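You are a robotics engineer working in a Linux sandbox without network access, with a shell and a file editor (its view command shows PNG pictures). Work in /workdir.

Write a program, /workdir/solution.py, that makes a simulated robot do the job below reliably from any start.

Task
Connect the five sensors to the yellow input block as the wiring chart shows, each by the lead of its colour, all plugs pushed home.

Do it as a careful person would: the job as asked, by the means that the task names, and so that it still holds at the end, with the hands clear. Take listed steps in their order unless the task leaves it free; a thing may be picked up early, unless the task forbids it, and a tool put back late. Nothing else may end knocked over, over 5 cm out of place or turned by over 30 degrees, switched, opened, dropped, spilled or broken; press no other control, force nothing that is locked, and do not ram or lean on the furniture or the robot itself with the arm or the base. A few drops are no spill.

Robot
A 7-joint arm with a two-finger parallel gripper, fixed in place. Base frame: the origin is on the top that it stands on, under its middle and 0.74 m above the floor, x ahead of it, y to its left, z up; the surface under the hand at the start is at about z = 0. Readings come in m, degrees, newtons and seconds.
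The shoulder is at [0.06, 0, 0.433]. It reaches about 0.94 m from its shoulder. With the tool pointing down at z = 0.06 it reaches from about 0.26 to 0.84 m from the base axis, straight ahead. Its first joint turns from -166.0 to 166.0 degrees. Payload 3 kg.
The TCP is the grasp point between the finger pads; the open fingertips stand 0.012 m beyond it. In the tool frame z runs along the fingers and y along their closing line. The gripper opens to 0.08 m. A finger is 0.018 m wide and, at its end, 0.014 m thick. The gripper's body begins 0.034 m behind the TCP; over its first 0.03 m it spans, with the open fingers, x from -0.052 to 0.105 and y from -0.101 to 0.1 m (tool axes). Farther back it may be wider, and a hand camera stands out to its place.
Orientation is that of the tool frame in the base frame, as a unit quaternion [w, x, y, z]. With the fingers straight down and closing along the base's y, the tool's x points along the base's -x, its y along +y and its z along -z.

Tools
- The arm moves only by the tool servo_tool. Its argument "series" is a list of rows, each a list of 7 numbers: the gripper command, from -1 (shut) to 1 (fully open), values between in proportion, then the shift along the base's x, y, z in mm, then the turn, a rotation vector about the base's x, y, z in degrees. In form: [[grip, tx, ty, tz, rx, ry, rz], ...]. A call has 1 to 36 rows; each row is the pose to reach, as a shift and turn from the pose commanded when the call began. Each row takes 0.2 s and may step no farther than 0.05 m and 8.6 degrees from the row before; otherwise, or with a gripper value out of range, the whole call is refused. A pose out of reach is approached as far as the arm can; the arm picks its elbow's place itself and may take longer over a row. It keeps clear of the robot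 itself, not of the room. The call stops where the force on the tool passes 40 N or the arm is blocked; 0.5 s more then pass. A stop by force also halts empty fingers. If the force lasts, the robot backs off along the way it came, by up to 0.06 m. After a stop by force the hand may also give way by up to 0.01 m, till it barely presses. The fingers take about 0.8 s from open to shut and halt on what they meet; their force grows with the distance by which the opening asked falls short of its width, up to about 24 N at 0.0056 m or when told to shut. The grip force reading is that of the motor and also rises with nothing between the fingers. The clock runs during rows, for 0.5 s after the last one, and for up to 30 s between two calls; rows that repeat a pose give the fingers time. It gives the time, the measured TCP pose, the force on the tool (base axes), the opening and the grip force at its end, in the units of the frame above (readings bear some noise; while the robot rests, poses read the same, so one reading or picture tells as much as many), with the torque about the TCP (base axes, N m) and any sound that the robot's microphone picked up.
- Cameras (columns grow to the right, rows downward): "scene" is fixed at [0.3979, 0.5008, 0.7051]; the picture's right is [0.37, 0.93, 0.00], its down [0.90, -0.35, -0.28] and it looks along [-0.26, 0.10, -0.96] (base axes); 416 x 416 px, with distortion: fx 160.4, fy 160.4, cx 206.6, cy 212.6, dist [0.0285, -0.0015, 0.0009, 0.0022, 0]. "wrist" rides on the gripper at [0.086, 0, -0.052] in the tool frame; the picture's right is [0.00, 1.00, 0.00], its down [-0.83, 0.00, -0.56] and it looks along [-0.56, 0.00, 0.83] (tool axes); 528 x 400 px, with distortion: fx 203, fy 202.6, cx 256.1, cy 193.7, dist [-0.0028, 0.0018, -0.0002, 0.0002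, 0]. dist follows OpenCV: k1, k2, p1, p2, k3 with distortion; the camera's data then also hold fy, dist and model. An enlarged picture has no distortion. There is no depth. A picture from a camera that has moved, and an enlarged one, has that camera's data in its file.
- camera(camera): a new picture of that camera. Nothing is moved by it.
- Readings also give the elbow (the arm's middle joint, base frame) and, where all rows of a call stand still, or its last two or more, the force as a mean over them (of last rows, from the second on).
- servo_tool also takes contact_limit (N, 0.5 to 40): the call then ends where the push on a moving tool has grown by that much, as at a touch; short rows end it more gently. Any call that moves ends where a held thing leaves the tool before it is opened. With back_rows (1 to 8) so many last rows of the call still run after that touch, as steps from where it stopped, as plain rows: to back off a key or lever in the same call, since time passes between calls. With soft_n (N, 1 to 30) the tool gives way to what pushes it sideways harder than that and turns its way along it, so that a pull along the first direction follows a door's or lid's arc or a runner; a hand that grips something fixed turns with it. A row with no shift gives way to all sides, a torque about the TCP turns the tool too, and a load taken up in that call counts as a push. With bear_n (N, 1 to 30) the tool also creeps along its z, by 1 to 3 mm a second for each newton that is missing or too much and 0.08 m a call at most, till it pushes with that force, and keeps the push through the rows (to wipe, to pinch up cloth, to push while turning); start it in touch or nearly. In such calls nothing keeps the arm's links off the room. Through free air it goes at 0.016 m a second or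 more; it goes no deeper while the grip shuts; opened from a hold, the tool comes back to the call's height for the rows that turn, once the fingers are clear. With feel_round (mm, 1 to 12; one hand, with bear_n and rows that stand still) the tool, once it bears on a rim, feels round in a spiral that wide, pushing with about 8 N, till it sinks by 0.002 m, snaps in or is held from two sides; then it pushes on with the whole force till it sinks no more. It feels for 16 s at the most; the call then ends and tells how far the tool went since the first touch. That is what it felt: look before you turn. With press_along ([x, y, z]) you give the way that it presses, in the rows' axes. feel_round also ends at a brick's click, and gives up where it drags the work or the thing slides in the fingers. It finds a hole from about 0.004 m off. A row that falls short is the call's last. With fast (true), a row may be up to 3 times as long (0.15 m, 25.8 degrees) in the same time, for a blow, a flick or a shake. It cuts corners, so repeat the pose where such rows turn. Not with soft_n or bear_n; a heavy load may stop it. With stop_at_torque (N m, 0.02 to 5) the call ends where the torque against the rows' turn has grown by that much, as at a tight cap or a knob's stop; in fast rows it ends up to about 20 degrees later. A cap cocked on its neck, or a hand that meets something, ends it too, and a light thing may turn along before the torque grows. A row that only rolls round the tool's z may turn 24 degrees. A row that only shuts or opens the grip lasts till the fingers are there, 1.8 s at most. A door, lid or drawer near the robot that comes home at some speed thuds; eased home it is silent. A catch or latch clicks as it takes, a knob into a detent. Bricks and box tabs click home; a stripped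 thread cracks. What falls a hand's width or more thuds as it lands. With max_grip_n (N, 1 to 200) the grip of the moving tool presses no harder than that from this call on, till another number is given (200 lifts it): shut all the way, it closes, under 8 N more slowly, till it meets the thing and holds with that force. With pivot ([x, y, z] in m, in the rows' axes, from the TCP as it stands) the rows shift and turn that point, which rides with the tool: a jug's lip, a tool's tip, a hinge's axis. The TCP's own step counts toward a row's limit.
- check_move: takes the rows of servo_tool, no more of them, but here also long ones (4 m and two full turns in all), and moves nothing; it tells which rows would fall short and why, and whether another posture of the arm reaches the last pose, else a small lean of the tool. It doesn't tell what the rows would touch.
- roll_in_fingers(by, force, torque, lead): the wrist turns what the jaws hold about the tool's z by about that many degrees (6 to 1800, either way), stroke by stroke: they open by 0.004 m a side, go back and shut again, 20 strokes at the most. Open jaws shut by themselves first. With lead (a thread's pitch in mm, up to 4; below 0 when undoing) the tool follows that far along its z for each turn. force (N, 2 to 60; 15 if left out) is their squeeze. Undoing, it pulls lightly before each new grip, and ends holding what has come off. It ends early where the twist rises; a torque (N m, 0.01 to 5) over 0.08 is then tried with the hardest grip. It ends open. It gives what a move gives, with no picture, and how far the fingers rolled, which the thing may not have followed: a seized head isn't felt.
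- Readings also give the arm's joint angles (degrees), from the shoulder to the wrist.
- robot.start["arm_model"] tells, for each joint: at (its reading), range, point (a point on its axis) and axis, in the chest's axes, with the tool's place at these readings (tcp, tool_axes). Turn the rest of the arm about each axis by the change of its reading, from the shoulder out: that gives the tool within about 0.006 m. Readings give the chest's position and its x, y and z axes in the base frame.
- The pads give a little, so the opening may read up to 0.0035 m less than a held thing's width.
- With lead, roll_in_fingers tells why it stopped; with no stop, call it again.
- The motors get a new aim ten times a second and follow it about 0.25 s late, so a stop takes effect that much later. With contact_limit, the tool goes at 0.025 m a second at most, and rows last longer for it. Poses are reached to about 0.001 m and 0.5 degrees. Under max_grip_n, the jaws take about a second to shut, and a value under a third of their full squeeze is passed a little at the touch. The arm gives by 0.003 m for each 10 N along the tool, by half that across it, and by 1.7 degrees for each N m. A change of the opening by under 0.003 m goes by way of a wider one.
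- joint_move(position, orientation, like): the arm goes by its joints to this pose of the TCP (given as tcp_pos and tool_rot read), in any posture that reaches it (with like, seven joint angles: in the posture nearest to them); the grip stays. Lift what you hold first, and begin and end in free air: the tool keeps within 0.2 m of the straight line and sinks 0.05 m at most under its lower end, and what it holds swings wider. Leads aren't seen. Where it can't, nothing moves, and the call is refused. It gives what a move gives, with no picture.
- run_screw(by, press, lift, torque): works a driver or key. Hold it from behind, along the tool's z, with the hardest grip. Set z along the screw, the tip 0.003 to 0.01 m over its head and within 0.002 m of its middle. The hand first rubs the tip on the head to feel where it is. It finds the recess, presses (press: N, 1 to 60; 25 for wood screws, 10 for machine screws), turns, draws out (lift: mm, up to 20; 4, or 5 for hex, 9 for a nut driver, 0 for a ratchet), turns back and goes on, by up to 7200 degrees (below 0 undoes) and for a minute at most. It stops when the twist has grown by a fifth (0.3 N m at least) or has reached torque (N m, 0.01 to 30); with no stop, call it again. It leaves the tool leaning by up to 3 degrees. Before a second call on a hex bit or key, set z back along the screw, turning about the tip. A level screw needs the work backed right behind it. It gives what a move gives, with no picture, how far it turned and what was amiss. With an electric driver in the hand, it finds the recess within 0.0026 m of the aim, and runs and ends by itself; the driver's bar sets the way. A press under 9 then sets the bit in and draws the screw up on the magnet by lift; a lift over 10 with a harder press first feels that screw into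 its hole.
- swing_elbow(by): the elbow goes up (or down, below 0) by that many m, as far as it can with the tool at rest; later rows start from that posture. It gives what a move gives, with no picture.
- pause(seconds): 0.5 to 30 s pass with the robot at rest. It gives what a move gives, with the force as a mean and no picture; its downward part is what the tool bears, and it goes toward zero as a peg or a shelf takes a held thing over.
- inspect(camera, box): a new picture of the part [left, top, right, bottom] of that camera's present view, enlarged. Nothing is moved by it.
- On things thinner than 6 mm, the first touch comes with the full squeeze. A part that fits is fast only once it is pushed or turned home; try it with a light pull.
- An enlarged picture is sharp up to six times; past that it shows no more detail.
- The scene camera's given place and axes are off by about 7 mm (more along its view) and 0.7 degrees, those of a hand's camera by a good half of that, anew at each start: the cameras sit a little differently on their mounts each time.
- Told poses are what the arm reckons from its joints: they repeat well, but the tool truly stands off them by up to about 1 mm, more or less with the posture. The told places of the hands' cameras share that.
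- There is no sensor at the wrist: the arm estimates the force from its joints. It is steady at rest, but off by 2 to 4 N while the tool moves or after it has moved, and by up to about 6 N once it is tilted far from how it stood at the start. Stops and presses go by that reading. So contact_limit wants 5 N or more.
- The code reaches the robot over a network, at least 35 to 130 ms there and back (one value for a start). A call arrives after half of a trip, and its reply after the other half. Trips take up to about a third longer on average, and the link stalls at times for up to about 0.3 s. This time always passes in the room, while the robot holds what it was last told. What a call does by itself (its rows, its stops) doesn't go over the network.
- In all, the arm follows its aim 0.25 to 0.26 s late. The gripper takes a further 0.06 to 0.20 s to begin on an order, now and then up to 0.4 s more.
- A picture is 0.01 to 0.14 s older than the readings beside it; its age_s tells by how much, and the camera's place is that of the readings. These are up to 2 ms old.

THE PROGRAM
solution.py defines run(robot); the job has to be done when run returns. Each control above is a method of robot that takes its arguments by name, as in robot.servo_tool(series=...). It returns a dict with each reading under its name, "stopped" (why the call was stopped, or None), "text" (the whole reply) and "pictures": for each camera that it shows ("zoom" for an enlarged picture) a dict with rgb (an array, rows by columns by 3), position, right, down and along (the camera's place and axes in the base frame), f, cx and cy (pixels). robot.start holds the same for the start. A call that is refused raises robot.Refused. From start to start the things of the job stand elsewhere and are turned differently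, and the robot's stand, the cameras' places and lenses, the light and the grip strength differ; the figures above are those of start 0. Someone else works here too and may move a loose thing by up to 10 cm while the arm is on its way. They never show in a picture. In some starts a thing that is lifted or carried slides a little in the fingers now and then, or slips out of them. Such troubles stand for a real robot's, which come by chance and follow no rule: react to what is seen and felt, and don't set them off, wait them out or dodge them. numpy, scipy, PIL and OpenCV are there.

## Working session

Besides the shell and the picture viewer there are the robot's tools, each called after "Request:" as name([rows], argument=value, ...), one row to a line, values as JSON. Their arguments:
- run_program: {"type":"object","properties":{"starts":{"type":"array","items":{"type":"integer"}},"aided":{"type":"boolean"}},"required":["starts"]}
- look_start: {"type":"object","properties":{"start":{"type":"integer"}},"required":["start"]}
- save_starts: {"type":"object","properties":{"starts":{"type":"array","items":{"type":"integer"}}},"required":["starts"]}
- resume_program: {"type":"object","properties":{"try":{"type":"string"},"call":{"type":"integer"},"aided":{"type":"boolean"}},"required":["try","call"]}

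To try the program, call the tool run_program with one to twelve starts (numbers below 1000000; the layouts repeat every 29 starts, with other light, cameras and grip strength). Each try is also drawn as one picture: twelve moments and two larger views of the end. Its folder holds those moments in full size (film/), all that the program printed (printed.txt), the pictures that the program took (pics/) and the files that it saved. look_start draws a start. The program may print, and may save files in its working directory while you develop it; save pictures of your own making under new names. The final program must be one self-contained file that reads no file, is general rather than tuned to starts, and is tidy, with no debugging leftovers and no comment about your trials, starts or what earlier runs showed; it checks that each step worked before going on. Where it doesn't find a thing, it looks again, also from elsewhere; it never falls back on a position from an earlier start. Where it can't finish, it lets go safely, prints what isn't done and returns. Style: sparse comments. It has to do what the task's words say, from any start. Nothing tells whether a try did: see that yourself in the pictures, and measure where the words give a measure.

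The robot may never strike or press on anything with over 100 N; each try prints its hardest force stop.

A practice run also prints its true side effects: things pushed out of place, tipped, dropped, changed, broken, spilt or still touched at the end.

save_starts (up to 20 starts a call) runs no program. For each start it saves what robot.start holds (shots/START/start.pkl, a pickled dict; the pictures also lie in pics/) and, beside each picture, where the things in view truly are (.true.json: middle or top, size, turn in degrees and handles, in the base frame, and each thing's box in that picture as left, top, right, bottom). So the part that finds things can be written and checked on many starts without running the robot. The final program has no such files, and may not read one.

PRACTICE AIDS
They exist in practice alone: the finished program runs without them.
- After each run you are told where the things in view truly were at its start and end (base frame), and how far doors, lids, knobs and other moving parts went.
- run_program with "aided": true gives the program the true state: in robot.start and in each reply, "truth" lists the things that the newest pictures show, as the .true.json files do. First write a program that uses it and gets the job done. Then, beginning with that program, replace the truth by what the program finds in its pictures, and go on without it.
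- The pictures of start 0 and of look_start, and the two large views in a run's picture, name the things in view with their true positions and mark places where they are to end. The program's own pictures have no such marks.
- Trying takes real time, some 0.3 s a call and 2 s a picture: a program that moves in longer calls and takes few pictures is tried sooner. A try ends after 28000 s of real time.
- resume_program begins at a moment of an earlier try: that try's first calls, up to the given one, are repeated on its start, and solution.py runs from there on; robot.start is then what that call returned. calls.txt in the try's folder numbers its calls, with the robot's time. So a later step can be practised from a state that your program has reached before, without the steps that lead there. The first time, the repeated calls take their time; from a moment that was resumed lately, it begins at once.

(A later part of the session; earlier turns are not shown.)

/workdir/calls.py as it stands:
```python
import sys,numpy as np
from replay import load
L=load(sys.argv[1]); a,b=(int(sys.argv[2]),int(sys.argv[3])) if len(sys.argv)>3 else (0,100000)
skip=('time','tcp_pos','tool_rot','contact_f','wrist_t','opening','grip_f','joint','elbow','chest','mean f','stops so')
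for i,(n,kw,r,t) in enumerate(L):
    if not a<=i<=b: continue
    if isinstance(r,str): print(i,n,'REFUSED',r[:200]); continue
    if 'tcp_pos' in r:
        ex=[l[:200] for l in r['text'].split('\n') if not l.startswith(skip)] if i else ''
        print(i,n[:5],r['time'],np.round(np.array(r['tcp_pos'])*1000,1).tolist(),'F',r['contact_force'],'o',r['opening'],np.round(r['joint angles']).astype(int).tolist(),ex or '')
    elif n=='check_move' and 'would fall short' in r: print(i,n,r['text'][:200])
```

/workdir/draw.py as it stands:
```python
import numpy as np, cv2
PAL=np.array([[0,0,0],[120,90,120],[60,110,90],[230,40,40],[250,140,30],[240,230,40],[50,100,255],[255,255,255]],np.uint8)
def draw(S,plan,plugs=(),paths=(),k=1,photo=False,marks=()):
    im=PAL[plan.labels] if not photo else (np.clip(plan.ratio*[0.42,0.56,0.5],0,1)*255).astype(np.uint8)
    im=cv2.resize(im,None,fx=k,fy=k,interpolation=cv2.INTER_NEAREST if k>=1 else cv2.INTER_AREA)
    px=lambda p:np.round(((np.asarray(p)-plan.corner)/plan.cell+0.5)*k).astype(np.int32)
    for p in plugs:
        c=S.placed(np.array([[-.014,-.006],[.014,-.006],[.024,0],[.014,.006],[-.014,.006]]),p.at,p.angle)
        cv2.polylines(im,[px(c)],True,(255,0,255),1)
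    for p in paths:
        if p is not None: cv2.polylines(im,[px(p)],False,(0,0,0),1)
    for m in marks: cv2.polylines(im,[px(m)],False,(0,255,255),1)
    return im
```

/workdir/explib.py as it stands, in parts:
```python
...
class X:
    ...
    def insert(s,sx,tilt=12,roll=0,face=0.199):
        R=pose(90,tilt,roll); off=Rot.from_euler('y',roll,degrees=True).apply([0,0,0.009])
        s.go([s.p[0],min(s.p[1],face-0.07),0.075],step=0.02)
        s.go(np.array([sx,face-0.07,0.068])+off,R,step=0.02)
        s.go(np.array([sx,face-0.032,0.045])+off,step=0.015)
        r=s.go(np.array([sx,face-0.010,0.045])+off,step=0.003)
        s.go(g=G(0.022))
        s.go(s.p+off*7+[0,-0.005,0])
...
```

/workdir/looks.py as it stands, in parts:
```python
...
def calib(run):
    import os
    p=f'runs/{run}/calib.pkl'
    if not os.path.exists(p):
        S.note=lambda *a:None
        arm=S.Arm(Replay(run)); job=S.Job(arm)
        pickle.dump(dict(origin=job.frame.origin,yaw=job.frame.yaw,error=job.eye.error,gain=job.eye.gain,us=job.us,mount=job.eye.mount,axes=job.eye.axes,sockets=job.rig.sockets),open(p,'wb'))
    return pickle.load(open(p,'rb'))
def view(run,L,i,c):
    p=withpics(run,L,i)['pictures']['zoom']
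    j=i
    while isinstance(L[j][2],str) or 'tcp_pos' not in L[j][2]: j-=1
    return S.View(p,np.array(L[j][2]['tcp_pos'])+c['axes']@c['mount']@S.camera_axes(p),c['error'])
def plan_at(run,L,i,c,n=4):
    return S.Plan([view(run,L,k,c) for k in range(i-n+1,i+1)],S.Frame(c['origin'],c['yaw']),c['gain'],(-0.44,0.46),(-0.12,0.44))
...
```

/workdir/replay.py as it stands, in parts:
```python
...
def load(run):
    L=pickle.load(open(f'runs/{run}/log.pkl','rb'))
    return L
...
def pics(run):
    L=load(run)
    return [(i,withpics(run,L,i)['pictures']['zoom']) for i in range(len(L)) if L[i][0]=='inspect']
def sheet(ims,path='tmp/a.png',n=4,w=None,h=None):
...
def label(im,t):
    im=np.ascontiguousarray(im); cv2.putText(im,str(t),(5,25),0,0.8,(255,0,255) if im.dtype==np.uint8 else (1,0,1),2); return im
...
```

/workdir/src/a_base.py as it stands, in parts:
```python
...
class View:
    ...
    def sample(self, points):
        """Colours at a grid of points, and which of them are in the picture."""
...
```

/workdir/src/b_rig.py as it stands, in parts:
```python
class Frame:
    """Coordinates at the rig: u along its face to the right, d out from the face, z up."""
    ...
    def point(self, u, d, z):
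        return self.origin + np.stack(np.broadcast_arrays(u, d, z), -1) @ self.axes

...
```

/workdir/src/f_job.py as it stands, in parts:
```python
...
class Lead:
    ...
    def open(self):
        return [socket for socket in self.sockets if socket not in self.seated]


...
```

Request:
run_program(starts=[5,16,2,21,23,18])

```text
start 5: the program ran to its end; ended at 616 s after 438 calls; force stops 0; side effects: none; picture: runs/017_start5/film.png
truly, at the start (base frame, m): red lead middle [0.562, -0.023, 0.002]; red plug middle [0.53, 0.088, 0.006], turned 7.0 degrees; red plug middle [0.572, 0.093, 0.006], turned 2.0 degrees; yellow lead middle [0.246, -0.081, 0.002]; yellow plug middle [0.271, 0.031, 0.006], turned -23.0 degrees; yellow plug middle [0.31, 0.015, 0.006], turned -23.0 degrees; blue lead middle [0.64, 0.023, 0.002]; blue plug middle [0.664, 0.137, 0.006], turned -24.0 degrees; blue plug middle [0.702, 0.12, 0.006], turned -24.0 degrees; white lead middle [0.448, 0.012, 0.002]; white plug middle [0.443, 0.128, 0.006], turned -8.0 degrees; white plug middle [0.485, 0.122, 0.006], turned -8.0 degrees; orange lead middle [0.393, -0.054, 0.002]; orange plug middle [0.354, 0.055, 0.006], turned 9.0 degrees; orange plug middle [0.395, 0.061, 0.006], turned 9.0 degrees; wiring chart middle [0.45, 0.332, 0.145], turned 0.0 degrees
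truly, at the end (base frame, m): red lead middle [0.391, 0.114, 0.027]; red plug middle [0.54, 0.186, 0.044], turned -1.0 degrees; red plug middle [0.245, 0.185, 0.044], turned -1.0 degrees; yellow lead middle [0.222, -0.055, 0.003]; yellow plug middle [0.273, 0.046, 0.006], turned -40.0 degrees; yellow plug middle [0.307, 0.027, 0.006], turned -37.0 degrees; blue lead middle [0.488, 0.122, 0.024]; blue plug middle [0.645, 0.186, 0.045], turned 180.0 degrees; blue plug middle [0.335, 0.186, 0.045], turned 0.0 degrees; white lead middle [0.458, 0.125, 0.028]; white plug middle [0.505, 0.186, 0.045], turned 0.0 degrees; white plug middle [0.38, 0.186, 0.045], turned 0.0 degrees; orange lead middle [0.515, 0.085, 0.02]; orange plug middle [0.425, 0.186, 0.045], turned 0.0 degrees; orange plug middle [0.61, 0.186, 0.045], turned 0.0 degrees; wiring chart middle [0.45, 0.332, 0.145], turned 0.0 degrees
open [('yellow', [1, 7])] setbacks [0.5, 0, 11, 0.5, 0.5]

start 16: the program ran to its end; ended at 622 s after 481 calls; force stops 0; side effects: none; picture: runs/017_start16/film.png
truly, at the start (base frame, m): red lead middle [0.429, 0.384, 0.003]; red plug middle [0.349, 0.469, 0.006], turned 36.0 degrees; red plug middle [0.38, 0.488, 0.006], turned 32.0 degrees; yellow lead middle [0.359, 0.154, 0.001]; yellow plug middle [0.278, 0.237, 0.007], turned 33.0 degrees; yellow plug middle [0.316, 0.261, 0.006], turned 33.0 degrees; blue lead middle [0.556, 0.509, 0.002]; blue plug middle [0.445, 0.541, 0.006], turned 64.0 degrees; blue plug middle [0.464, 0.579, 0.006], turned 64.0 degrees; white lead middle [0.414, 0.338, 0.003]; white plug middle [0.308, 0.389, 0.006], turned 60.0 degrees; white plug middle [0.33, 0.413, 0.006], turned 54.0 degrees;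 orange lead middle [0.265, 0.241, 0.002]; orange plug middle [0.196, 0.334, 0.006], turned 26.0 degrees; orange plug middle [0.234, 0.352, 0.006], turned 26.0 degrees; wiring chart middle [0.155, 0.553, 0.145], turned 45.0 degrees
truly, at the end (base frame, m): red lead middle [0.262, 0.365, 0.033]; red plug middle [0.321, 0.513, 0.045], turned 45.0 degrees; red plug middle [0.113, 0.304, 0.045], turned 45.0 degrees; yellow lead middle [0.287, 0.395, 0.03]; yellow plug middle [0.346, 0.538, 0.045], turned 45.0 degrees; yellow plug middle [0.145, 0.336, 0.045], turned 45.0 degrees; blue lead middle [0.319, 0.443, 0.029]; blue plug middle [0.395, 0.586, 0.045], turned 42.0 degrees; blue plug middle [0.176, 0.368, 0.045], turned 46.0 degrees; white lead middle [0.327, 0.411, 0.026]; white plug middle [0.297, 0.488, 0.045], turned 45.0 degrees; white plug middle [0.208, 0.4, 0.045], turned 45.0 degrees; orange lead middle [0.323, 0.133, 0.002]; orange plug middle [0.219, 0.194, 0.006], turned 52.0 degrees; orange plug middle [0.263, 0.229, 0.006], turned 49.0 degrees; wiring chart middle [0.155, 0.553, 0.145], turned 45.0 degrees
open [('orange', [4, 8])] setbacks [1.0, 10.5, 0.5, 0.5, 0.5]

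start 2: the program ran to its end; ended at 503 s after 440 calls; force stops 0; side effects: none; picture: runs/017_start2/film.png
truly, at the start (base frame, m): red lead middle [0.46, 0.39, 0.002]; red plug middle [0.36, 0.448, 0.006], turned 50.0 degrees; red plug middle [0.387, 0.48, 0.006], turned 50.0 degrees; yellow lead middle [0.323, 0.193, 0.002]; blue lead middle [0.541, 0.443, 0.002]; blue plug middle [0.438, 0.496, 0.006], turned 52.0 degrees; blue plug middle [0.464, 0.529, 0.006], turned 52.0 degrees; white lead middle [0.443, 0.304, 0.006]; white plug middle [0.351, 0.368, 0.006], turned -123.0 degrees; white plug middle [0.379, 0.397, 0.006], turned -146.0 degrees; orange lead middle [0.403, 0.265, 0.003]; orange plug middle [0.308, 0.33, 0.006], turned 66.0 degrees
truly, at the end (base frame, m): red lead middle [0.259, 0.36, 0.036]; red plug middle [0.321, 0.513, 0.045], turned 45.0 degrees; red plug middle [0.113, 0.304, 0.045], turned -125.0 degrees; yellow lead middle [0.191, 0.237, 0.012]; yellow plug middle [0.145, 0.337, 0.045], turned 46.0 degrees; yellow plug middle [0.283, 0.328, 0.006], turned -32.0 degrees; blue lead middle [0.334, 0.43, 0.024]; blue plug middle [0.176, 0.368, 0.045], turned 45.0 degrees; blue plug middle [0.395, 0.587, 0.045], turned 44.0 degrees; white lead middle [0.47, 0.209, -0.016]; white plug middle [0.381, 0.276, 0.006], turned -123.0 degrees; white plug middle [0.378, 0.262, 0.006], turned -127.0 degrees; orange lead middle [0.377, 0.425, 0.021]; orange plug middle [0.24, 0.432, 0.045], turned 45.0 degrees; orange plug middle [0.371, 0.563, 0.045], turned 45.0 degrees; wiring chart middle [0.155, 0.553, 0.145], turned 45.0 degrees
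open [('yellow', [7]), ('white', [3, 5])] setbacks [0.5, 0, 4.0, 1.0, 2.0]

start 21: the program ran to its end; ended at 686 s after 558 calls; force stops 0; side effects: none; picture: runs/017_start21/film.png
truly, at the start (base frame, m): red lead middle [0.431, 0.36, 0.002]; red plug middle [0.345, 0.438, 0.006], turned 37.0 degrees; red plug middle [0.378, 0.463, 0.006], turned 37.0 degrees; yellow lead middle [0.287, 0.195, 0.002]; yellow plug middle [0.187, 0.256, 0.006], turned 53.0 degrees; yellow plug middle [0.209, 0.276, 0.006], turned 55.0 degrees; blue lead middle [0.514, 0.421, 0.002]; blue plug middle [0.444, 0.513, 0.006], turned 27.0 degrees; blue plug middle [0.482, 0.532, 0.006], turned 27.0 degrees; white lead middle [0.374, 0.32, 0.002]; white plug middle [0.277, 0.384, 0.006], turned 46.0 degrees; white plug middle [0.306, 0.414, 0.006], turned 46.0 degrees; orange lead middle [0.299, 0.234, 0.006]; orange plug middle [0.239, 0.322, 0.007], turned -133.0 degrees; orange plug middle [0.249, 0.338, 0.006], turned -159.0 degrees; wiring chart middle [0.155, 0.553, 0.145], turned 45.0 degrees
truly, at the end (base frame, m): red lead middle [0.263, 0.361, 0.027]; red plug middle [0.321, 0.513, 0.045], turned 46.0 degrees; red plug middle [0.113, 0.304, 0.045], turned 45.0 degrees; yellow lead middle [0.291, 0.391, 0.037]; yellow plug middle [0.346, 0.538, 0.045], turned 45.0 degrees; yellow plug middle [0.145, 0.336, 0.045], turned 45.0 degrees; blue lead middle [0.332, 0.431, 0.021]; blue plug middle [0.176, 0.368, 0.045], turned 46.0 degrees; blue plug middle [0.395, 0.587, 0.045], turned 44.0 degrees; white lead middle [0.318, 0.412, 0.022]; white plug middle [0.297, 0.488, 0.045], turned 45.0 degrees; white plug middle [0.208, 0.4, 0.045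], turned 45.0 degrees; orange lead middle [0.509, 0.444, 0.006]; orange plug middle [0.438, 0.366, 0.006], turned -29.0 degrees; orange plug middle [0.419, 0.375, 0.007], turned -64.0 degrees; wiring chart middle [0.15, 0.555, 0.145], turned 43.0 degrees
open [('orange', [4, 8])] setbacks [0.5, 6.0, 5.5, 0, 0.5]

start 23: the program ran to its end; ended at 557 s after 422 calls; force stops 0; side effects: none; picture: runs/017_start23/film.png
truly, at the start (base frame, m): red lead middle [0.607, -0.027, 0.002]; red plug middle [0.577, 0.085, 0.006], turned 4.0 degrees; red plug middle [0.619, 0.088, 0.006], turned 4.0 degrees; yellow lead middle [0.224, 0.039, 0.002]; blue lead middle [0.789, 0.116, 0.002]; blue plug middle [0.755, 0.226, 0.006], turned 7.0 degrees; blue plug middle [0.797, 0.231, 0.006], turned 7.0 degrees; white lead middle [0.479, -0.03, 0.002]; white plug middle [0.495, 0.085, 0.006], turned -19.0 degrees; white plug middle [0.535, 0.071, 0.006], turned -19.0 degrees; orange lead middle [0.419, 0.016, 0.002]; orange plug middle [0.415, 0.132, 0.006], turned -9.0 degrees; orange plug middle [0.456, 0.125, 0.006], turned -9.0 degrees; wiring chart middle [0.5, 0.332, 0.145], turned 0.0 degrees
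truly, at the end (base frame, m): red lead middle [0.443, 0.11, 0.031]; red plug middle [0.59, 0.186, 0.045], turned 179.0 degrees; red plug middle [0.295, 0.186, 0.045], turned 0.0 degrees; yellow lead middle [0.222, 0.019, 0.003]; yellow plug middle [0.262, 0.139, 0.006], turned -28.0 degrees; yellow plug middle [0.33, 0.068, 0.006], turned -49.0 degrees; blue lead middle [0.458, 0.137, 0.047]; blue plug middle [0.385, 0.183, 0.044], turned -1.0 degrees; white lead middle [0.479, -0.03, 0.002]; white plug middle [0.495, 0.085, 0.006], turned -19.0 degrees; white plug middle [0.535, 0.071, 0.006], turned -19.0 degrees; orange lead middle [0.42, 0.017, 0.003]; orange plug middle [0.415, 0.132, 0.006], turned -9.0 degrees; orange plug middle [0.459, 0.127, 0.006], turned -8.0 degrees; wiring chart middle [0.5, 0.332, 0.145], turned 0.0 degrees
open [('red', [0]), ('orange', [4, 8]), ('yellow', [1, 7]), ('blue', [2, 9]), ('white', [3, 5])] setbacks [9.0, 0, 2.5, 1.5, 0]

start 18: the program ran to its end; ended at 617 s after 453 calls; force stops 0; side effects: none; picture: runs/017_start18/film.png
truly, at the start (base frame, m): red lead middle [0.566, 0.015, 0.002]; red plug middle [0.559, 0.13, 0.006], turned -7.0 degrees; red plug middle [0.601, 0.125, 0.006], turned -7.0 degrees; yellow lead middle [0.372, -0.025, 0.003]; yellow plug middle [0.31, 0.077, 0.006], turned 22.0 degrees; yellow plug middle [0.346, 0.082, 0.006], turned 26.0 degrees; blue lead middle [0.71, -0.001, 0.002]; blue plug middle [0.652, 0.099, 0.006], turned 20.0 degrees; blue plug middle [0.692, 0.113, 0.006], turned 20.0 degrees; white lead middle [0.45, 0.007, 0.005]; white plug middle [0.476, 0.125, 0.006], turned -21.0 degrees; white plug middle [0.505, 0.101, 0.006], turned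 -14.0 degrees; orange lead middle [0.389, 0.025, 0.006]; orange plug middle [0.387, 0.132, 0.007], turned -173.0 degrees; orange plug middle [0.421, 0.136, 0.006], turned 159.0 degrees
truly, at the end (base frame, m): red lead middle [0.442, 0.118, 0.027]; red plug middle [0.59, 0.186, 0.045], turned 0.0 degrees; red plug middle [0.295, 0.186, 0.045], turned 1.0 degrees; yellow lead middle [0.369, -0.041, 0.003]; yellow plug middle [0.309, 0.06, 0.006], turned 18.0 degrees; yellow plug middle [0.346, 0.069, 0.006], turned 25.0 degrees; blue lead middle [0.54, 0.119, 0.022]; blue plug middle [0.385, 0.186, 0.045], turned 1.0 degrees; blue plug middle [0.695, 0.186, 0.045], turned 0.0 degrees; white lead middle [0.523, 0.106, 0.031]; white plug middle [0.555, 0.186, 0.045], turned 0.0 degrees; white plug middle [0.43, 0.186, 0.045], turned 0.0 degrees; orange lead middle [0.568, 0.084, 0.025]; orange plug middle [0.66, 0.186, 0.045], turned -180.0 degrees; orange plug middle [0.475, 0.186, 0.045], turned -180.0 degrees; wiring chart middle [0.507, 0.334, 0.145], turned 1.0 degrees
open [('yellow', [1, 7])] setbacks [0.5, 1.0, 10, 0.5, 0.5]
```

```bash
cd /workdir && cat > nt.sh <<'EOF'
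#!/bin/bash
sed -E 's/np\.float(64|32)//g; s/Grasp\(at=array\(\[[^]]*\]\), //; s/([0-9]\.[0-9]{1,4})[0-9]+/\1/g; s/, index=0.*//; s/[(),'"'"']//g; s/ +/ /g' runs/$1/notes.txt | grep -v -E "^[0-9]+ (down|closed|miss|eased|close|merit|choices|carry)|^stop" | cut -c1-${2:-150}
EOF
./nt.sh 017_start5 | head -75
```

```text
24 look [r [] [107 106 2 66 112 7] o [] [-110 145 10 -69 138 10] y [] [-154 186 -22 -193 170 -23] b [] [240 79 -24 201 62 -25] w [] [-21 71 -8 21 77 -
25 pick blue [240. 79.] -24 angle=-14.3167 opening=0.02 merit=3.0000 tilt=0 shift=-0.00
30 hang [175. 200.] spot [207. 200.]
37 pushed [] [ 0. 3. -0.3] [-0.4 -8.4 -1. ] 0.010
38 bore [snap] [ 0. -1.9 -0.2] [ 0.5 -23.7 4.8]
47 look [r [] [110 106 0] o [] [-110 146 9 -69 139 10] y [] [-154 186 -22 -193 170 -23] b [2] [87 105 -64] w [] [-21 72 -8 21 78 -8]]
48 drag blue index 6 [ 39. 129.] -58 to [115. 178.]
62 look [r [] [110 106 -1 65 112 7] o [] [-110 145 9] y [] [-155 186 -23 -193 169 -23] b [2] [158 164 -79] w [] [-21 71 -9 21 77 -8]]
63 pick blue [158. 164.] -79 angle=-79.3400 opening=0.02 merit=4.0000 tilt=0 shift=-0.00
72 pushed [] [ 0.1 3.5 -0.1] [-4. -8.6 1. ] 0.010
73 bore [snap] [ 0.2 -1.7 0. ] [ -6. -24.3 4.1]
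82 look [r [] [110 106 -1 65 112 7] o [] [-110 145 10 -69 138 10] y [] [-155 186 -22 -193 169 -23] w [] [-21 71 -9 21 77 -8]]
83 pick yellow [-155. 186.] -22 angle=-22.3210 opening=0.02 merit=4.0000 tilt=0 shift=-0.00
88 hang [-216. 243.] spot [193. 163.]
89 failed None 0.010
95 repose [32.8 35.5 -11.7 151.0 131.5 9.2 -175.6] True [0.8 -21.7 -0.5 147.0 -24.1 57.6 -75.9]
100 look [r [] [110 106 0 66 112 7] o [] [-110 145 10 -69 139 10] y [] [-154 183 -17 -192 169 -17] w [] [21 77 -8 -21 72 -8]]
101 pick orange [-110. 145.] 10 angle=9.7235 opening=0.02 merit=4.0000 tilt=0 shift=-0.00
106 hang [-70. 243.] spot [297. 200.]
113 pushed [] [0.1 4.5 0.1] [ -1.4 -10.2 2.8] 0.010
114 bore [snap] [0.2 0.3 0.3] [ -3.1 -23. 3.9]
123 look [r [] [110 106 -1 66 112 7] o [4] [180 197 -92] y [] [-192 169 -17 -154 183 -17] w [] [-21 72 -8 21 77 -8]]
124 pick orange [180. 197.] -92 angle=-91.8468 opening=0.02 merit=4.0000 tilt=0 shift=-0.00
133 pushed [] [ 0.3 3.5 -0.1] [-1.7 -7.1 2.8] 0.010
134 bore [snap] [ 0.5 -2. -0. ] [ -6.2 -25.2 6.2]
143 look [r [] [66 112 7 110 106 -2] y [] [-193 170 -17 -154 183 -17] w [] [21 78 -8 -21 72 -8]]
144 pick yellow [-193. 170.] -17 angle=-17.3045 opening=0.02 merit=4.0000 tilt=0 shift=-0.00
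149 hang [-205. 243.] spot [193. 163.]
150 failed None 0.010
156 repose [-105.9 -42.9 146.7 160.2 127.6 28.3 -154.7] True [0.2 -21.8 0.0 147.3 -24.1 57.2 -76.1]
161 look [r [] [65 112 7 110 105 -2] y [] [-193 167 -23 -155 182 -22] w [] [21 77 -8 -21 71 -8]]
162 pick yellow [-193. 167.] -23 angle=-23.3432 opening=0.02 merit=4.0000 tilt=0 shift=-0.00
167 hang [-217. 243.] spot [193. 163.]
168 failed None 0.010
174 repose [-109.3 -41.5 149.0 159.6 129.2 25.8 -151.5] True [0.0 -21.9 0.2 147.3 -23.9 57.1 -76.3]
179 look [r [] [66 112 7 110 105 -2] y [] [-155 181 -27 -197 164 -28] w [] [21 77 -8 -21 71 -9]]
180 drag red index 36 [113. 303.] -64 to [114. 423.]
194 look [r [] [65 242 -3 125 228 3] y [] [-156 181 -27 -197 164 -28] w [] [21 77 -8 -21 71 -7]]
195 pick red [ 65. 242.] -3 angle=-2.6486 opening=0.02 merit=4.0000 tilt=0 shift=-0.00
200 hang [ 68. 243.] spot [315. 204.]
207 pushed [] [ 0.1 4.7 -0.4] [ -3.5 -12. 1.6] 0.010
208 bore [snap] [ 0.2 0.7 -0.2] [ -3.7 -25.7 4.2]
217 look [r [6] [280 194 -91] y [] [-155 182 -27 -197 164 -28] w [] [20 78 -8 -21 72 -5]]
218 pick red [280. 194.] -91 angle=-90.7664 opening=0.02 merit=4.0000 tilt=0 shift=-0.00
228 pushed [] [0.4 1.7 0.6] [ 0.9 -9.9 1.4] 0.010
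229 bore [snap] [-0.5 -2.3 0.9] [ -2.4 -22.2 9.8]
238 look [y [] [-155 181 -27 -197 164 -28] w [] [-20 71 -2]]
239 pick yellow [-155. 181.] -27 angle=-27.3916 opening=0.02 merit=4.0000 tilt=0 shift=-0.00
244 hang [-227. 243.] spot [167. 200.]
245 failed None 0.010
251 repose [-24.6 35.7 10.6 150.4 -132.9 8.2 55.1] True [0.4 -21.9 -0.2 147.2 -24.0 57.3 -76.2]
256 look [y [] [-154 180 -21 -196 163 -20] w [] [-20 70 -6]]
257 pick yellow [-154. 180.] -21 angle=-20.5635 opening=0.02 merit=4.0000 tilt=0 shift=-0.00
262 hang [-212. 243.] spot [167. 200.]
263 failed None 0.010
269 repose [32.9 35.5 -10.9 150.5 132.3 8.3 -177.0] True [0.4 -21.9 0.0 147.3 -24.2 57.2 -75.7]
274 look [y [] [-195 162 -13 -153 178 -15] w [] [-21 71 -4]]
275 pick yellow [-195. 162.] -13 angle=-13.0068 opening=0.02 merit=4.0000 tilt=0 shift=-0.00
280 hang [-203. 242.] spot [167. 200.]
281 failed None 0.010
287 repose [-104.6 -42.6 147.0 160.3 127.9 28.1 -157.6] True [0.3 -21.8 0.0 147.2 -24.0 57.3 -76.2]
292 look [y [] [-194 162 -22 -154 178 -20] w [] [-21 71 -5]]
293 pick yellow [-194. 162.] -22 angle=-21.7087 opening=0.02 merit=4.0000 tilt=0 shift=-0.00
298 hang [-215. 243.] spot [167. 200.]
299 failed None 0.010
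305 repose [-107.4 -41.6 148.8 159.7 128.6 26.0 -150.7] True [0.1 -21.8 0.1 147.2 -23.9 57.2 -76.2]
310 look [y [] [-154 177 -27 -193 161 -28] w [] [-21 71 -5]]
311 drag white index 38 [-27. 271.] 84 to [-31. 406.]
325 look [y [] [-154 177 -27 -193 161 -28] w [] [13 217 -2 -51 212 -6]]
326 pick white [ 13. 217.] -2 angle=-2.0906 opening=0.02 merit=4.0000 tilt=0 shift=-0.00
331 hang [-27. 243.] spot [252. 200.]
338 pushed [] [ 0.4 2.7 -0.1] [-1.9 -8.9 3.8] 0.010
339 bore [snap] [0. 0.7 0.1] [ -1.7 -23.1 4.6]
348 look [y [] [-193 161 -28 -154 177 -27] w [3] [209 218 -111]]
349 pick white [209. 218.] -111 angle=-110.6407 opening=0.02 merit=4.0000 tilt=0 shift=-0.00
```

```bash
cd /workdir && for s in 5 16 2 21 23 18; do echo == $s; python3 calls.py 017_start$s | grep -E "reach|thud|pop|blocked|passed|left|slip" | sed -E 's/F \[[^]]*\]//' | cut -c1-250 | head -4; done; python3 looks.py 017_start5 47 123 217 348;  python3 - <<'EOF'
import cv2
from replay import *
L=load('017_start5'); P=dict(pics('017_start5'))
I=[i for i in P if L[i][1]['camera']=='scene']
sheet([label(P[i]['rgb'],i) for i in I[:3]],'tmp/b.png',n=3)
EOF
```

```text
== 5
89 servo 111.9 [260.9, -10.3, 250.8]  o 0.0105 [-112, 20, 122, 163, 147, -33, -209] ['out of reach, approached as far as the arm can: row 12 (row 12: joint 6, 7 at its end (1 is at the shoulder); short by 0.022 m and 1.0 degrees)']
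150 servo 202.3 [269.9, 4.0, 144.4]  o 0.0105 [-107, -10, 135, 174, 98, 7, -141] ['out of reach, approached as far as the arm can: row 7 (row 7: joint 4 at its end (1 is at the shoulder); short by 0.01 m and 0.0 degrees)']
155 servo 208.8 [283.1, 23.4, 147.6]  o 0.0444 [-93, -11, 126, 174, 88, 8, -128] ['out of reach, approached as far as the arm can: row 3 (row 3: joint 4 at its end (1 is at the shoulder); short by 0.02 m and 2.0 degrees)']
168 servo 228.4 [265.2, 4.0, 144.4]  o 0.0105 [-112, -9, 140, 174, 100, 6, -137] ['out of reach, approached as far as the arm can: row 7 (row 7: joint 4 at its end (1 is at the shoulder); short by 0.01 m and 0.0 degrees)']
== 16
165 check_move would fall short: row 11 (row 11: the arm would meet the robot's body; short by 0.016 m and 0.0 degrees; another posture of the arm reaches the last pose)
286 servo 376.0 [354.5, 125.1, 227.8]  o 0.0448 [75, 20, -53, 138, -163, -33, 92] ['out of reach, approached as far as the arm can: row 6 (row 6: joint 5, 6 at its end (1 is at the shoulder); short by 0.033 m and 5.0 degrees)']
299 servo 394.1 [246.8, 168.9, 146.3]  o 0.0106 [28, 6, -4, 174, -60, 0, -23] ['out of reach, approached as far as the arm can: row 7 (row 7: joint 4 at its end (1 is at the shoulder); short by 0.008 m and 0.0 degrees)']
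311 check_move would fall short: row 2, 3 (row 2: the arm would meet the robot's body; short by 0.044 m and 0.0 degrees; no clear posture reaches the last pose from here; it does with the tool turned by [-12.0, 27.0
== 2
143 check_move would fall short: row 2, 3, 4, 5, 6 (row 2: the arm would meet the robot's body; short by 0.045 m and 0.0 degrees; another posture of the arm reaches the last pose)
167 servo 220.5 [261.3, 183.3, 260.1]  o 0.0104 [128, 9, -92, 148, -164, -33, 69] ['out of reach, approached as far as the arm can: row 13 (row 13: joint 5, 6 at its end (1 is at the shoulder); short by 0.014 m and 1.0 degrees)']
179 check_move would fall short: row 2, 3 (row 2: the arm would meet the robot's body; short by 0.044 m and 0.0 degrees; no clear posture reaches the last pose from here; it does with the tool turned by [-2.0, 30.0,
180 check_move would fall short: row 2, 3 (row 2: the arm would meet the robot's body; short by 0.044 m and 0.0 degrees; no clear posture reaches the last pose from here)
== 21
92 check_move would fall short: row 11 (row 11: the arm would meet the robot's body; short by 0.012 m and 0.0 degrees; another posture of the arm reaches the last pose)
127 check_move would fall short: row 2, 3, 4 (row 2: the arm would meet the robot's body; short by 0.043 m and 0.0 degrees; another posture of the arm reaches the last pose)
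145 check_move would fall short: row 2, 3 (row 2: the arm would meet the robot's body; short by 0.043 m and 0.0 degrees; no clear posture reaches the last pose from here; it does with the tool turned by [-12.0, 9.0,
146 check_move would fall short: row 2, 3 (row 2: the arm would meet the robot's body; short by 0.044 m and 0.0 degrees; no clear posture reaches the last pose from here; it does with the tool turned by [-20.0, 22.0
== 23
364 servo 476.5 [493.2, 25.4, 472.9]  o 0.0 [-18, -23, 19, 135, 8, 67, -51] ['heard: thud', 'stopped in row 22: the held thing left the tool; the commanded pose is now the measured one']
380 servo 498.2 [378.1, 2.5, 233.0]  o 0.0448 [55, 19, -56, 139, -163, -33, 94] ['out of reach, approached as far as the arm can: row 6 (row 6: joint 5, 6 at its end (1 is at the shoulder); short by 0.043 m and 5.0 degrees)']
393 servo 518.3 [249.5, 25.7, 194.4]  o 0.0109 [83, 7, -84, 164, -157, -17, 111] ["out of reach, approached as far as the arm can: row 10 (row 10: the arm would meet the robot's body; short by 0.006 m and 0.0 degrees)"]
411 servo 543.7 [251.5, 23.6, 198.9]  o 0.0106 [90, 8, -93, 164, -153, -19, 108] ["out of reach, approached as far as the arm can: row 11 (row 11: the arm would meet the robot's body; short by 0.026 m and 2.0 degrees)"]
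== 18
149 servo 191.4 [359.3, 5.6, 205.5]  o 0.0105 [-23, 18, 12, 138, -164, -33, 42] ['out of reach, approached as far as the arm can: row 11 (row 11: joint 5, 6 at its end (1 is at the shoulder); short by 0.019 m and 1.0 degrees)']
154 servo 198.8 [393.2, 22.4, 237.3]  o 0.0445 [32, 14, -33, 136, -165, -33, 64] ['out of reach, approached as far as the arm can: row 6 (row 6: joint 5, 6 at its end (1 is at the shoulder); short by 0.035 m and 4.0 degrees)']
167 servo 217.9 [353.7, 4.7, 253.5]  o 0.0107 [62, 10, -66, 144, -164, -33, 56] ['out of reach, approached as far as the arm can: row 13 (row 13: joint 5, 6 at its end (1 is at the shoulder); short by 0.02 m and 1.0 degrees)']
172 servo 226.1 [394.7, 21.3, 242.9]  o 0.0447 [63, 20, -61, 137, -163, -33, 70] ['out of reach, approached as far as the arm can: row 6 (row 6: joint 5, 6 at its end (1 is at the shoulder); short by 0.009 m and 1.0 degrees)']
```

View /workdir/tmp/a.png

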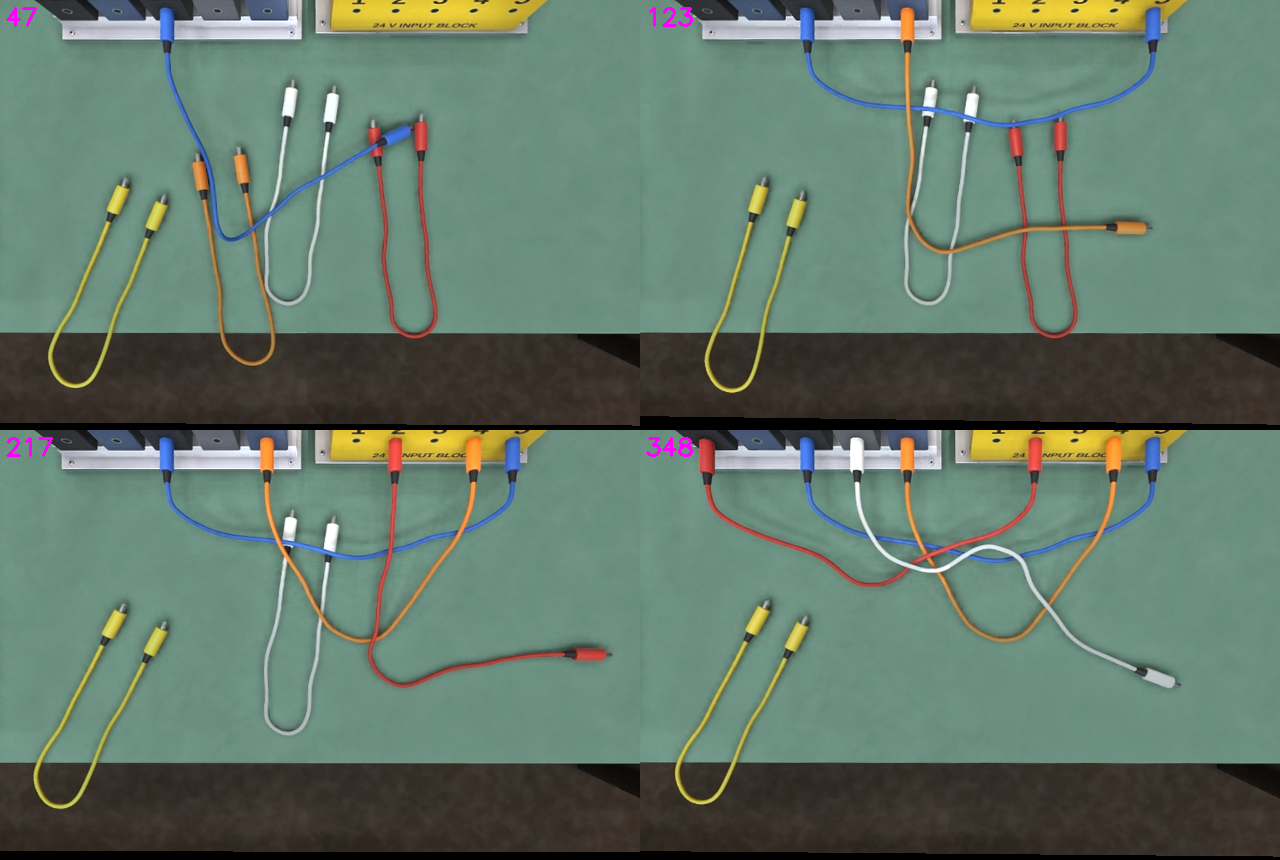

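View /workdir/tmp/b.png

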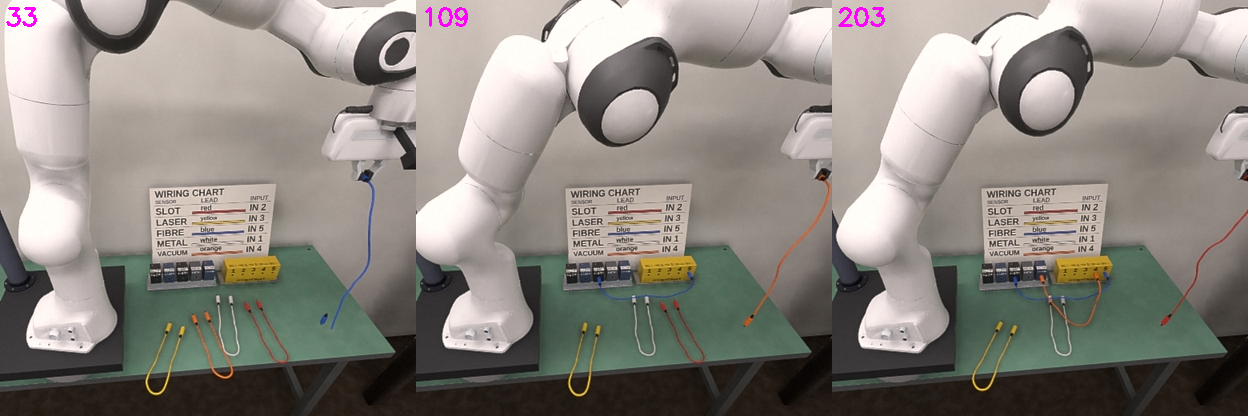

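```bash
cd /workdir && python3 - <<'EOF'
import re,glob,numpy as np
us=np.r_[-220+45*np.arange(5),40+35*np.arange(5)]
for f in sorted(glob.glob('runs/017_*/notes.txt')):
    T=re.sub(r'np\.float(64|32)','',open(f).read()).split('\n'); out=[]
    for i,l in enumerate(T):
        if ' hang ' in l:
            pick=[x for x in T[:i] if ' pick ' in x][-1]; col=pick.split()[2][0]
            look=next((x for x in T[i:] if ' look ' in x),None)
            if not look: continue
            st={a:(b,c) for a,b,c in eval(look.split('look ',1)[1])}.get(col)
            if st and len(st[0])==1 and st[1]:
                spot=[int(float(v)) for v in re.findall(r'-?[\d.]+',l.split('spot')[1])]
                b=st[1][0]; out.append('%s%d spot%s got%s r=%d'%(col,st[0][0],spot,list(b),np.hypot(b[0]-us[st[0][0]],b[1]-38)))
    print(f[5:-10],'; '.join(out))
from replay import load
m=load('017_start5')[0][2]['arm_model']
for k in m: print(k,m[k])
EOF
```

```text
017_start16 b2 spot[207, 200] got[14, 187, -114] r=207; y1 spot[167, 200] got[9, 200, -106] r=245; r0 spot[127, 200] got[50, 239, -113] r=336; w3 spot[252, 200] got[197, 212, -106] r=331
017_start18 b2 spot[207, 200] got[77, 116, -69] r=221; r0 spot[117, 200] got[86, 207, -107] r=349; w3 spot[252, 200] got[190, 253, -115] r=349; o4 spot[261, 201] got[162, 187, -89] r=251
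017_start2 b2 spot[207, 200] got[98, 247, -118] r=309; o4 spot[261, 201] got[206, 189, -94] r=288; y1 spot[193, 163] got[87, 174, -85] r=295; r6 spot[258, 206] got[248, 208, -115] r=242
017_start21 b2 spot[207, 200] got[135, 158, -84] r=290; r0 spot[117, 200] got[91, 199, -108] r=350; y1 spot[162, 200] got[-10, 211, -117] r=239; w3 spot[252, 200] got[211, 221, -111] r=348
017_start23 r0 spot[117, 200] got[49, 167, -90] r=298
017_start5 b2 spot[207, 200] got[87, 105, -64] r=227; o4 spot[297, 200] got[180, 197, -92] r=271; r6 spot[315, 204] got[280, 194, -91] r=257; w3 spot[252, 200] got[209, 218, -111] r=344
at [39.16, -12.57, -1.61, 143.08, -0.57, 49.41, 37.89]
range [[-164.0, 164.0], [-99.0, 99.0], [-164.0, 164.0], [6.0, 174.0], [-164.0, 164.0], [-33.0, 179.0], [-209.0, 119.0]]
point [[0.06, 0.0, 0.0], [0.06, 0.0, 0.0], [0.0067, -0.0434, 0.3085], [0.0705, 0.0056, 0.3264], [0.3437, 0.2173, 0.1397], [0.3437, 0.2173, 0.1397], [0.4132, 0.2713, 0.0328]]
axis [[0.0, 0.0, 1.0], [-0.6315, 0.7754, 0.0], [-0.1688, -0.1375, 0.976], [-0.6099, 0.7924, 0.0061], [0.6, 0.4669, -0.6496], [-0.6151, 0.7885, -0.0014], [0.0019, -0.0004, -1.0]]
slides [False, False, False, False, False, False, False]
tcp [0.4134, 0.2713, -0.0672]
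tool_axes [[-1.0, -0.0012, -0.0019], [-0.0012, 1.0, -0.0004], [0.0019, -0.0004, -1.0]]
```

```bash
cd /workdir && cat > chartmove.py <<'EOF'
import sys
from looks import *
for run in sys.argv[1:]:
    L=load(run); c=calib(run); f=S.Frame(c['origin'],c['yaw']); ref=None; out=[]; last=0
    for i in [int(l.split()[0]) for l in open(f'runs/{run}/notes.txt') if ' look ' in l]:
        u,z=np.meshgrid(np.arange(-0.2,-0.06,0.0005),np.arange(0.12,0.03,-0.0005))
        g=view(run,L,i-3,c).sample(f.point(u,-0.09-0.2*z,z))[0].mean(-1)
        if ref is None: ref=g
        s=np.hypot(*cv2.phaseCorrelate(ref.copy(),g.copy(),cv2.createHanningWindow(g.shape[::-1],cv2.CV_32F))[0])/2
        if abs(s-last)>1.2: out.append((i,round(s,1))); last=s
    print(run,out)
EOF
python3 chartmove.py 017_start21 017_start18 017_start5; for s in 2 21 23; do echo == $s; ./nt.sh 017_start$s 110 | grep -v -E "pushed|bore|hang" | tail -32 | grep -v look | head -14;  ./nt.sh 017_start$s 10| tail -1; done
```

```text
017_start21 [(47, np.float64(2.0)), (67, np.float64(5.1)), (106, np.float64(1.6)), (126, np.float64(5.0)), (144, np.float64(1.7)), (164, np.float64(4.5)), (206, np.float64(3.1)), (271, np.float64(1.5)), (329, np.float64(4.6)), (374, np.float64(7.6)), (389, np.float64(2.6)), (409, np.float64(4.4)), (422, np.float64(6.2)), (437, np.float64(2.9)), (512, np.float64(4.2))]
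017_start18 [(47, np.float64(1.6)), (62, np.float64(4.7)), (82, np.float64(1.8)), (196, np.float64(3.2)), (214, np.float64(1.2)), (247, np.float64(4.0)), (270, np.float64(0.9)), (290, np.float64(2.2)), (338, np.float64(0.7)), (361, np.float64(2.8)), (399, np.float64(1.1))]
017_start5 [(62, np.float64(1.2)), (123, np.float64(4.3)), (143, np.float64(1.5)), (161, np.float64(2.8)), (194, np.float64(1.1)), (238, np.float64(9.3)), (256, np.float64(3.1)), (274, np.float64(1.4)), (292, np.float64(3.2)), (325, np.float64(1.5)), (404, np.float64(3.1)), (420, np.float64(1.6)), (438, np.float64(0.3))]
== 2
161 pick yellow [-166. 135.] -1 angle=-0.8582 opening=0.02 merit=4.0000 tilt=0 shift=-0.00
167 failed None 0.010
173 repose [43.5 36.6 -2.7 142.7 -115.9 -1.6 23.6] True [16.7 -11.3 26.7 136.2 -18.4 54.4 -81.5]
183 pick yellow [-209. 122.] 3 angle=23.3272 opening=0.02 merit=-0.6594 tilt=15 shift=-0.00
189 failed None 0.010
195 repose [24.7 42.4 10.1 140.3 -139.1 -8.2 14.1] True [20.3 -10.8 23.3 136.1 -19.8 54.7 -80.3]
201 pick yellow [-162. 129.] 12 angle=12.3830 opening=0.02 merit=4.0000 tilt=0 shift=-0.00
207 failed None 0.010
213 repose [50.5 37.6 -7.3 140.3 -119.6 -4.9 17.6] True [19.1 -10.9 24.4 135.9 -19.1 54.8 -80.7]
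221 pick yellow [-208. 124.] 16 angle=26.2808 opening=0.02 merit=2.0000 tilt=15 shift=-0.00
240 repose [-46.6 -39.9 134.6 150.4 109.3 38.9 -146.4] True [19.5 -10.8 23.8 135.9 -18.9 55.0 -80.6]
246 drag yellow index 20 [-36. 185.] 108 to [-200. 109.]
257 repose [31.2 36.1 12.4 148.2 -117.3 8.2 -84.9] True [19.1 -10.8 24.3 135.8 -19.3 55.1 -80.6]
273 drag white index 30 [ -8. 309.] -11 to [ -4. 399.]
432 look [
== 21
307 pick white [ -5. 167.] -1 angle=-0.8429 opening=0.02 merit=4.0000 tilt=0 shift=-0.00
330 pick white [211. 221.] -111 angle=-110.5834 opening=0.02 merit=4.0000 tilt=0 shift=-0.00
360 drag orange index 22 [-66. 306.] 48 to [-37. 296.]
375 drag yellow index 10 [-171. 163.] -137 to [-81. 154.]
390 pick yellow [-44. 212.] -132 angle=-132.1307 opening=0.02 merit=4.0000 tilt=0 shift=-0.00
410 drag orange index 18 [-83. 296.] 33 to [-60. 315.]
414 not grasped 0.012 1.4
423 drag orange index 4 [-125. 240.] -133 to [-94. 207.]
438 drag orange index 28 [ 15. 270.] 41 to [ 53. 294.]
453 drag orange index 30 [ 64. 297.] 28 to [109. 298.]
468 drag orange index 40 [118. 310.] 7 to [163. 302.]
483 drag orange index 26 [148. 273.] 60 to [174. 288.]
498 drag orange index 18 [138. 270.] 71 to [231. 172.]
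515 drag orange index 10 [196. 177.] 101 to [ 76. 177.]
558 look [
== 23
263 drag red index 40 [-79. 122.] -106 to [ 34. 163.]
267 not grasped 0.012 3.7
276 drag red index 40 [-79. 122.] -106 to [ 7. 182.]
281 not grasped 0.0 -0.2
290 drag red index 40 [-79. 122.] -104 to [ 6. 182.]
295 not grasped 0.0 0.1
304 drag red index 40 [-79. 122.] -106 to [ 6. 183.]
309 not grasped 0.0 0.1
318 drag blue index 40 [270. 168.] 63 to [211. 338.]
333 pick blue [214. 154.] -12 angle=-12.2897 opening=0.02 merit=4.0000 tilt=0 shift=-0.00
352 repose [-92.9 -41.5 139.9 145.1 88.7 25.1 -123.7] True [-22.8 -14.2 22.1 139.2 -18.0 55.1 -80.5]
358 pick blue [139. 163.] -86 angle=-86.0746 opening=0.02 merit=4.0000 tilt=0 shift=-0.00
364 failed stopped in row 22: the held thing left the tool; the commanded pose is now the measured one 0.0
370 drag yellow index 2 [-229. 107.] -29 to [-219. 166.]
422 look [
```

```bash
cd /workdir && python3 - <<'EOF'
from looks import *
ims=[]
for run,i in (('017_start2',432),('017_start21',558),('017_start23',422),('017_start21',24)):
    L=load(run); c=calib(run)
    i=min((int(l.split()[0]) for l in open(f'runs/{run}/notes.txt') if ' look ' in l),key=lambda k:abs(k-i))
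    ims.append(label(draw(S,plan_at(run,L,i,c),photo=True)[70:500,130:770],run[9:]+':%d'%i))
sheet(ims,n=2)
EOF
```

```text
(no output)
```

View /workdir/tmp/a.png

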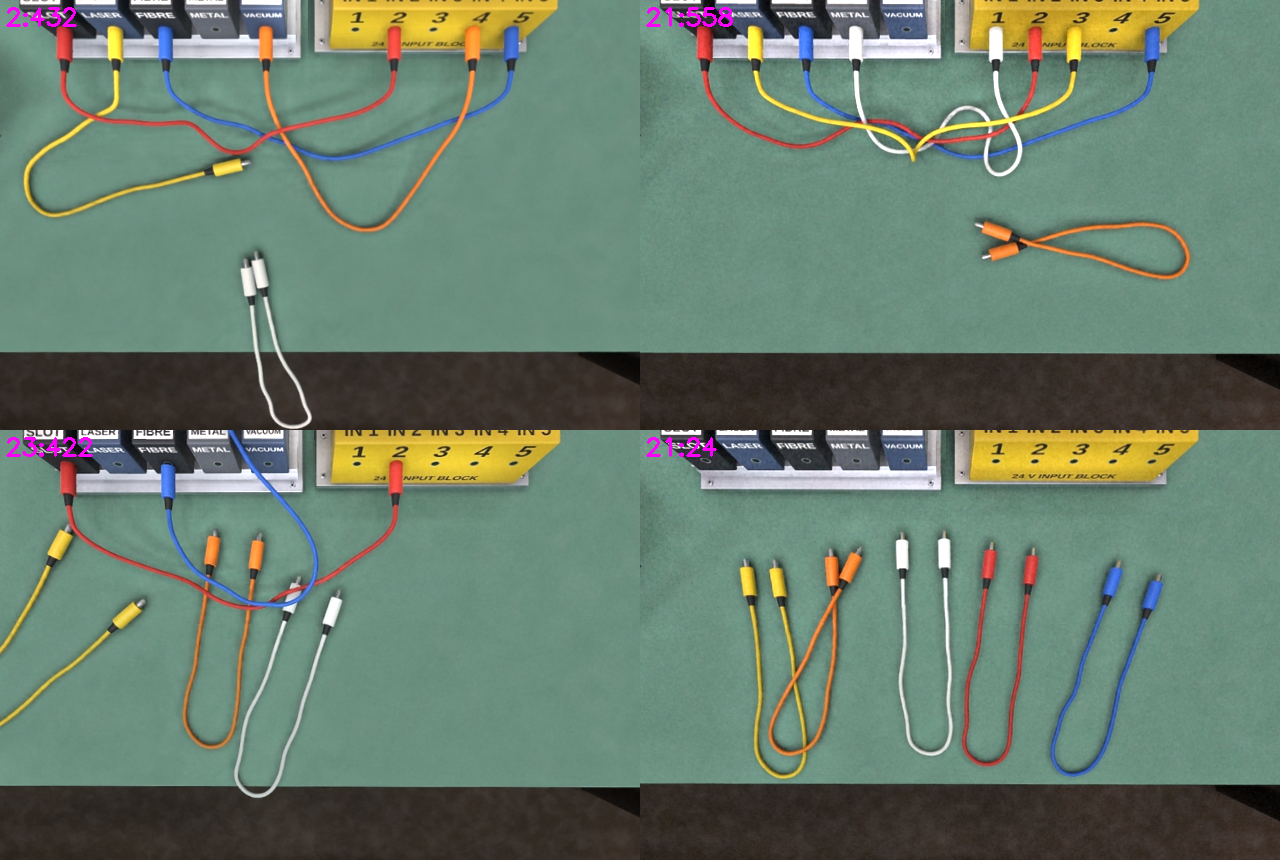

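```bash
cd /workdir && cat > tmp/seat.py <<'EOF'
import sys; sys.path.insert(0,'.')
from looks import *
W={'red':(0,6),'orange':(4,8),'yellow':(1,7),'blue':(2,9),'white':(3,5)}
ims=[]
for run in sys.argv[1:]:
    L=load(run); c=calib(run); f=S.Frame(c['origin'],c['yaw'])
    i=[int(l.split()[0]) for l in open(f'runs/{run}/notes.txt') if ' look ' in l][-1]
    vs=[view(run,L,k,c) for k in (i-3,i-1)]
    row=[]
    for k in range(10):
        u,d=np.meshgrid(np.arange(-0.012,0.012,0.00025)+c['us'][k],np.arange(-0.004,0.05,0.00025))
        im=(np.clip(vs[k>=5].sample(f.point(u,d,0.047))[0]*c['gain'],0,1)*255).astype(np.uint8)
        im[128,:12]=(255,0,255); im[168,:12]=(255,0,255); im[:3,48]=(255,0,255)
        row.append(im)
    ims.append(np.hstack(row))
sheet(ims,n=1)
EOF
python3 tmp/seat.py 017_start23 017_start21 015_start5 015_start9
```

```text
(no output)
```

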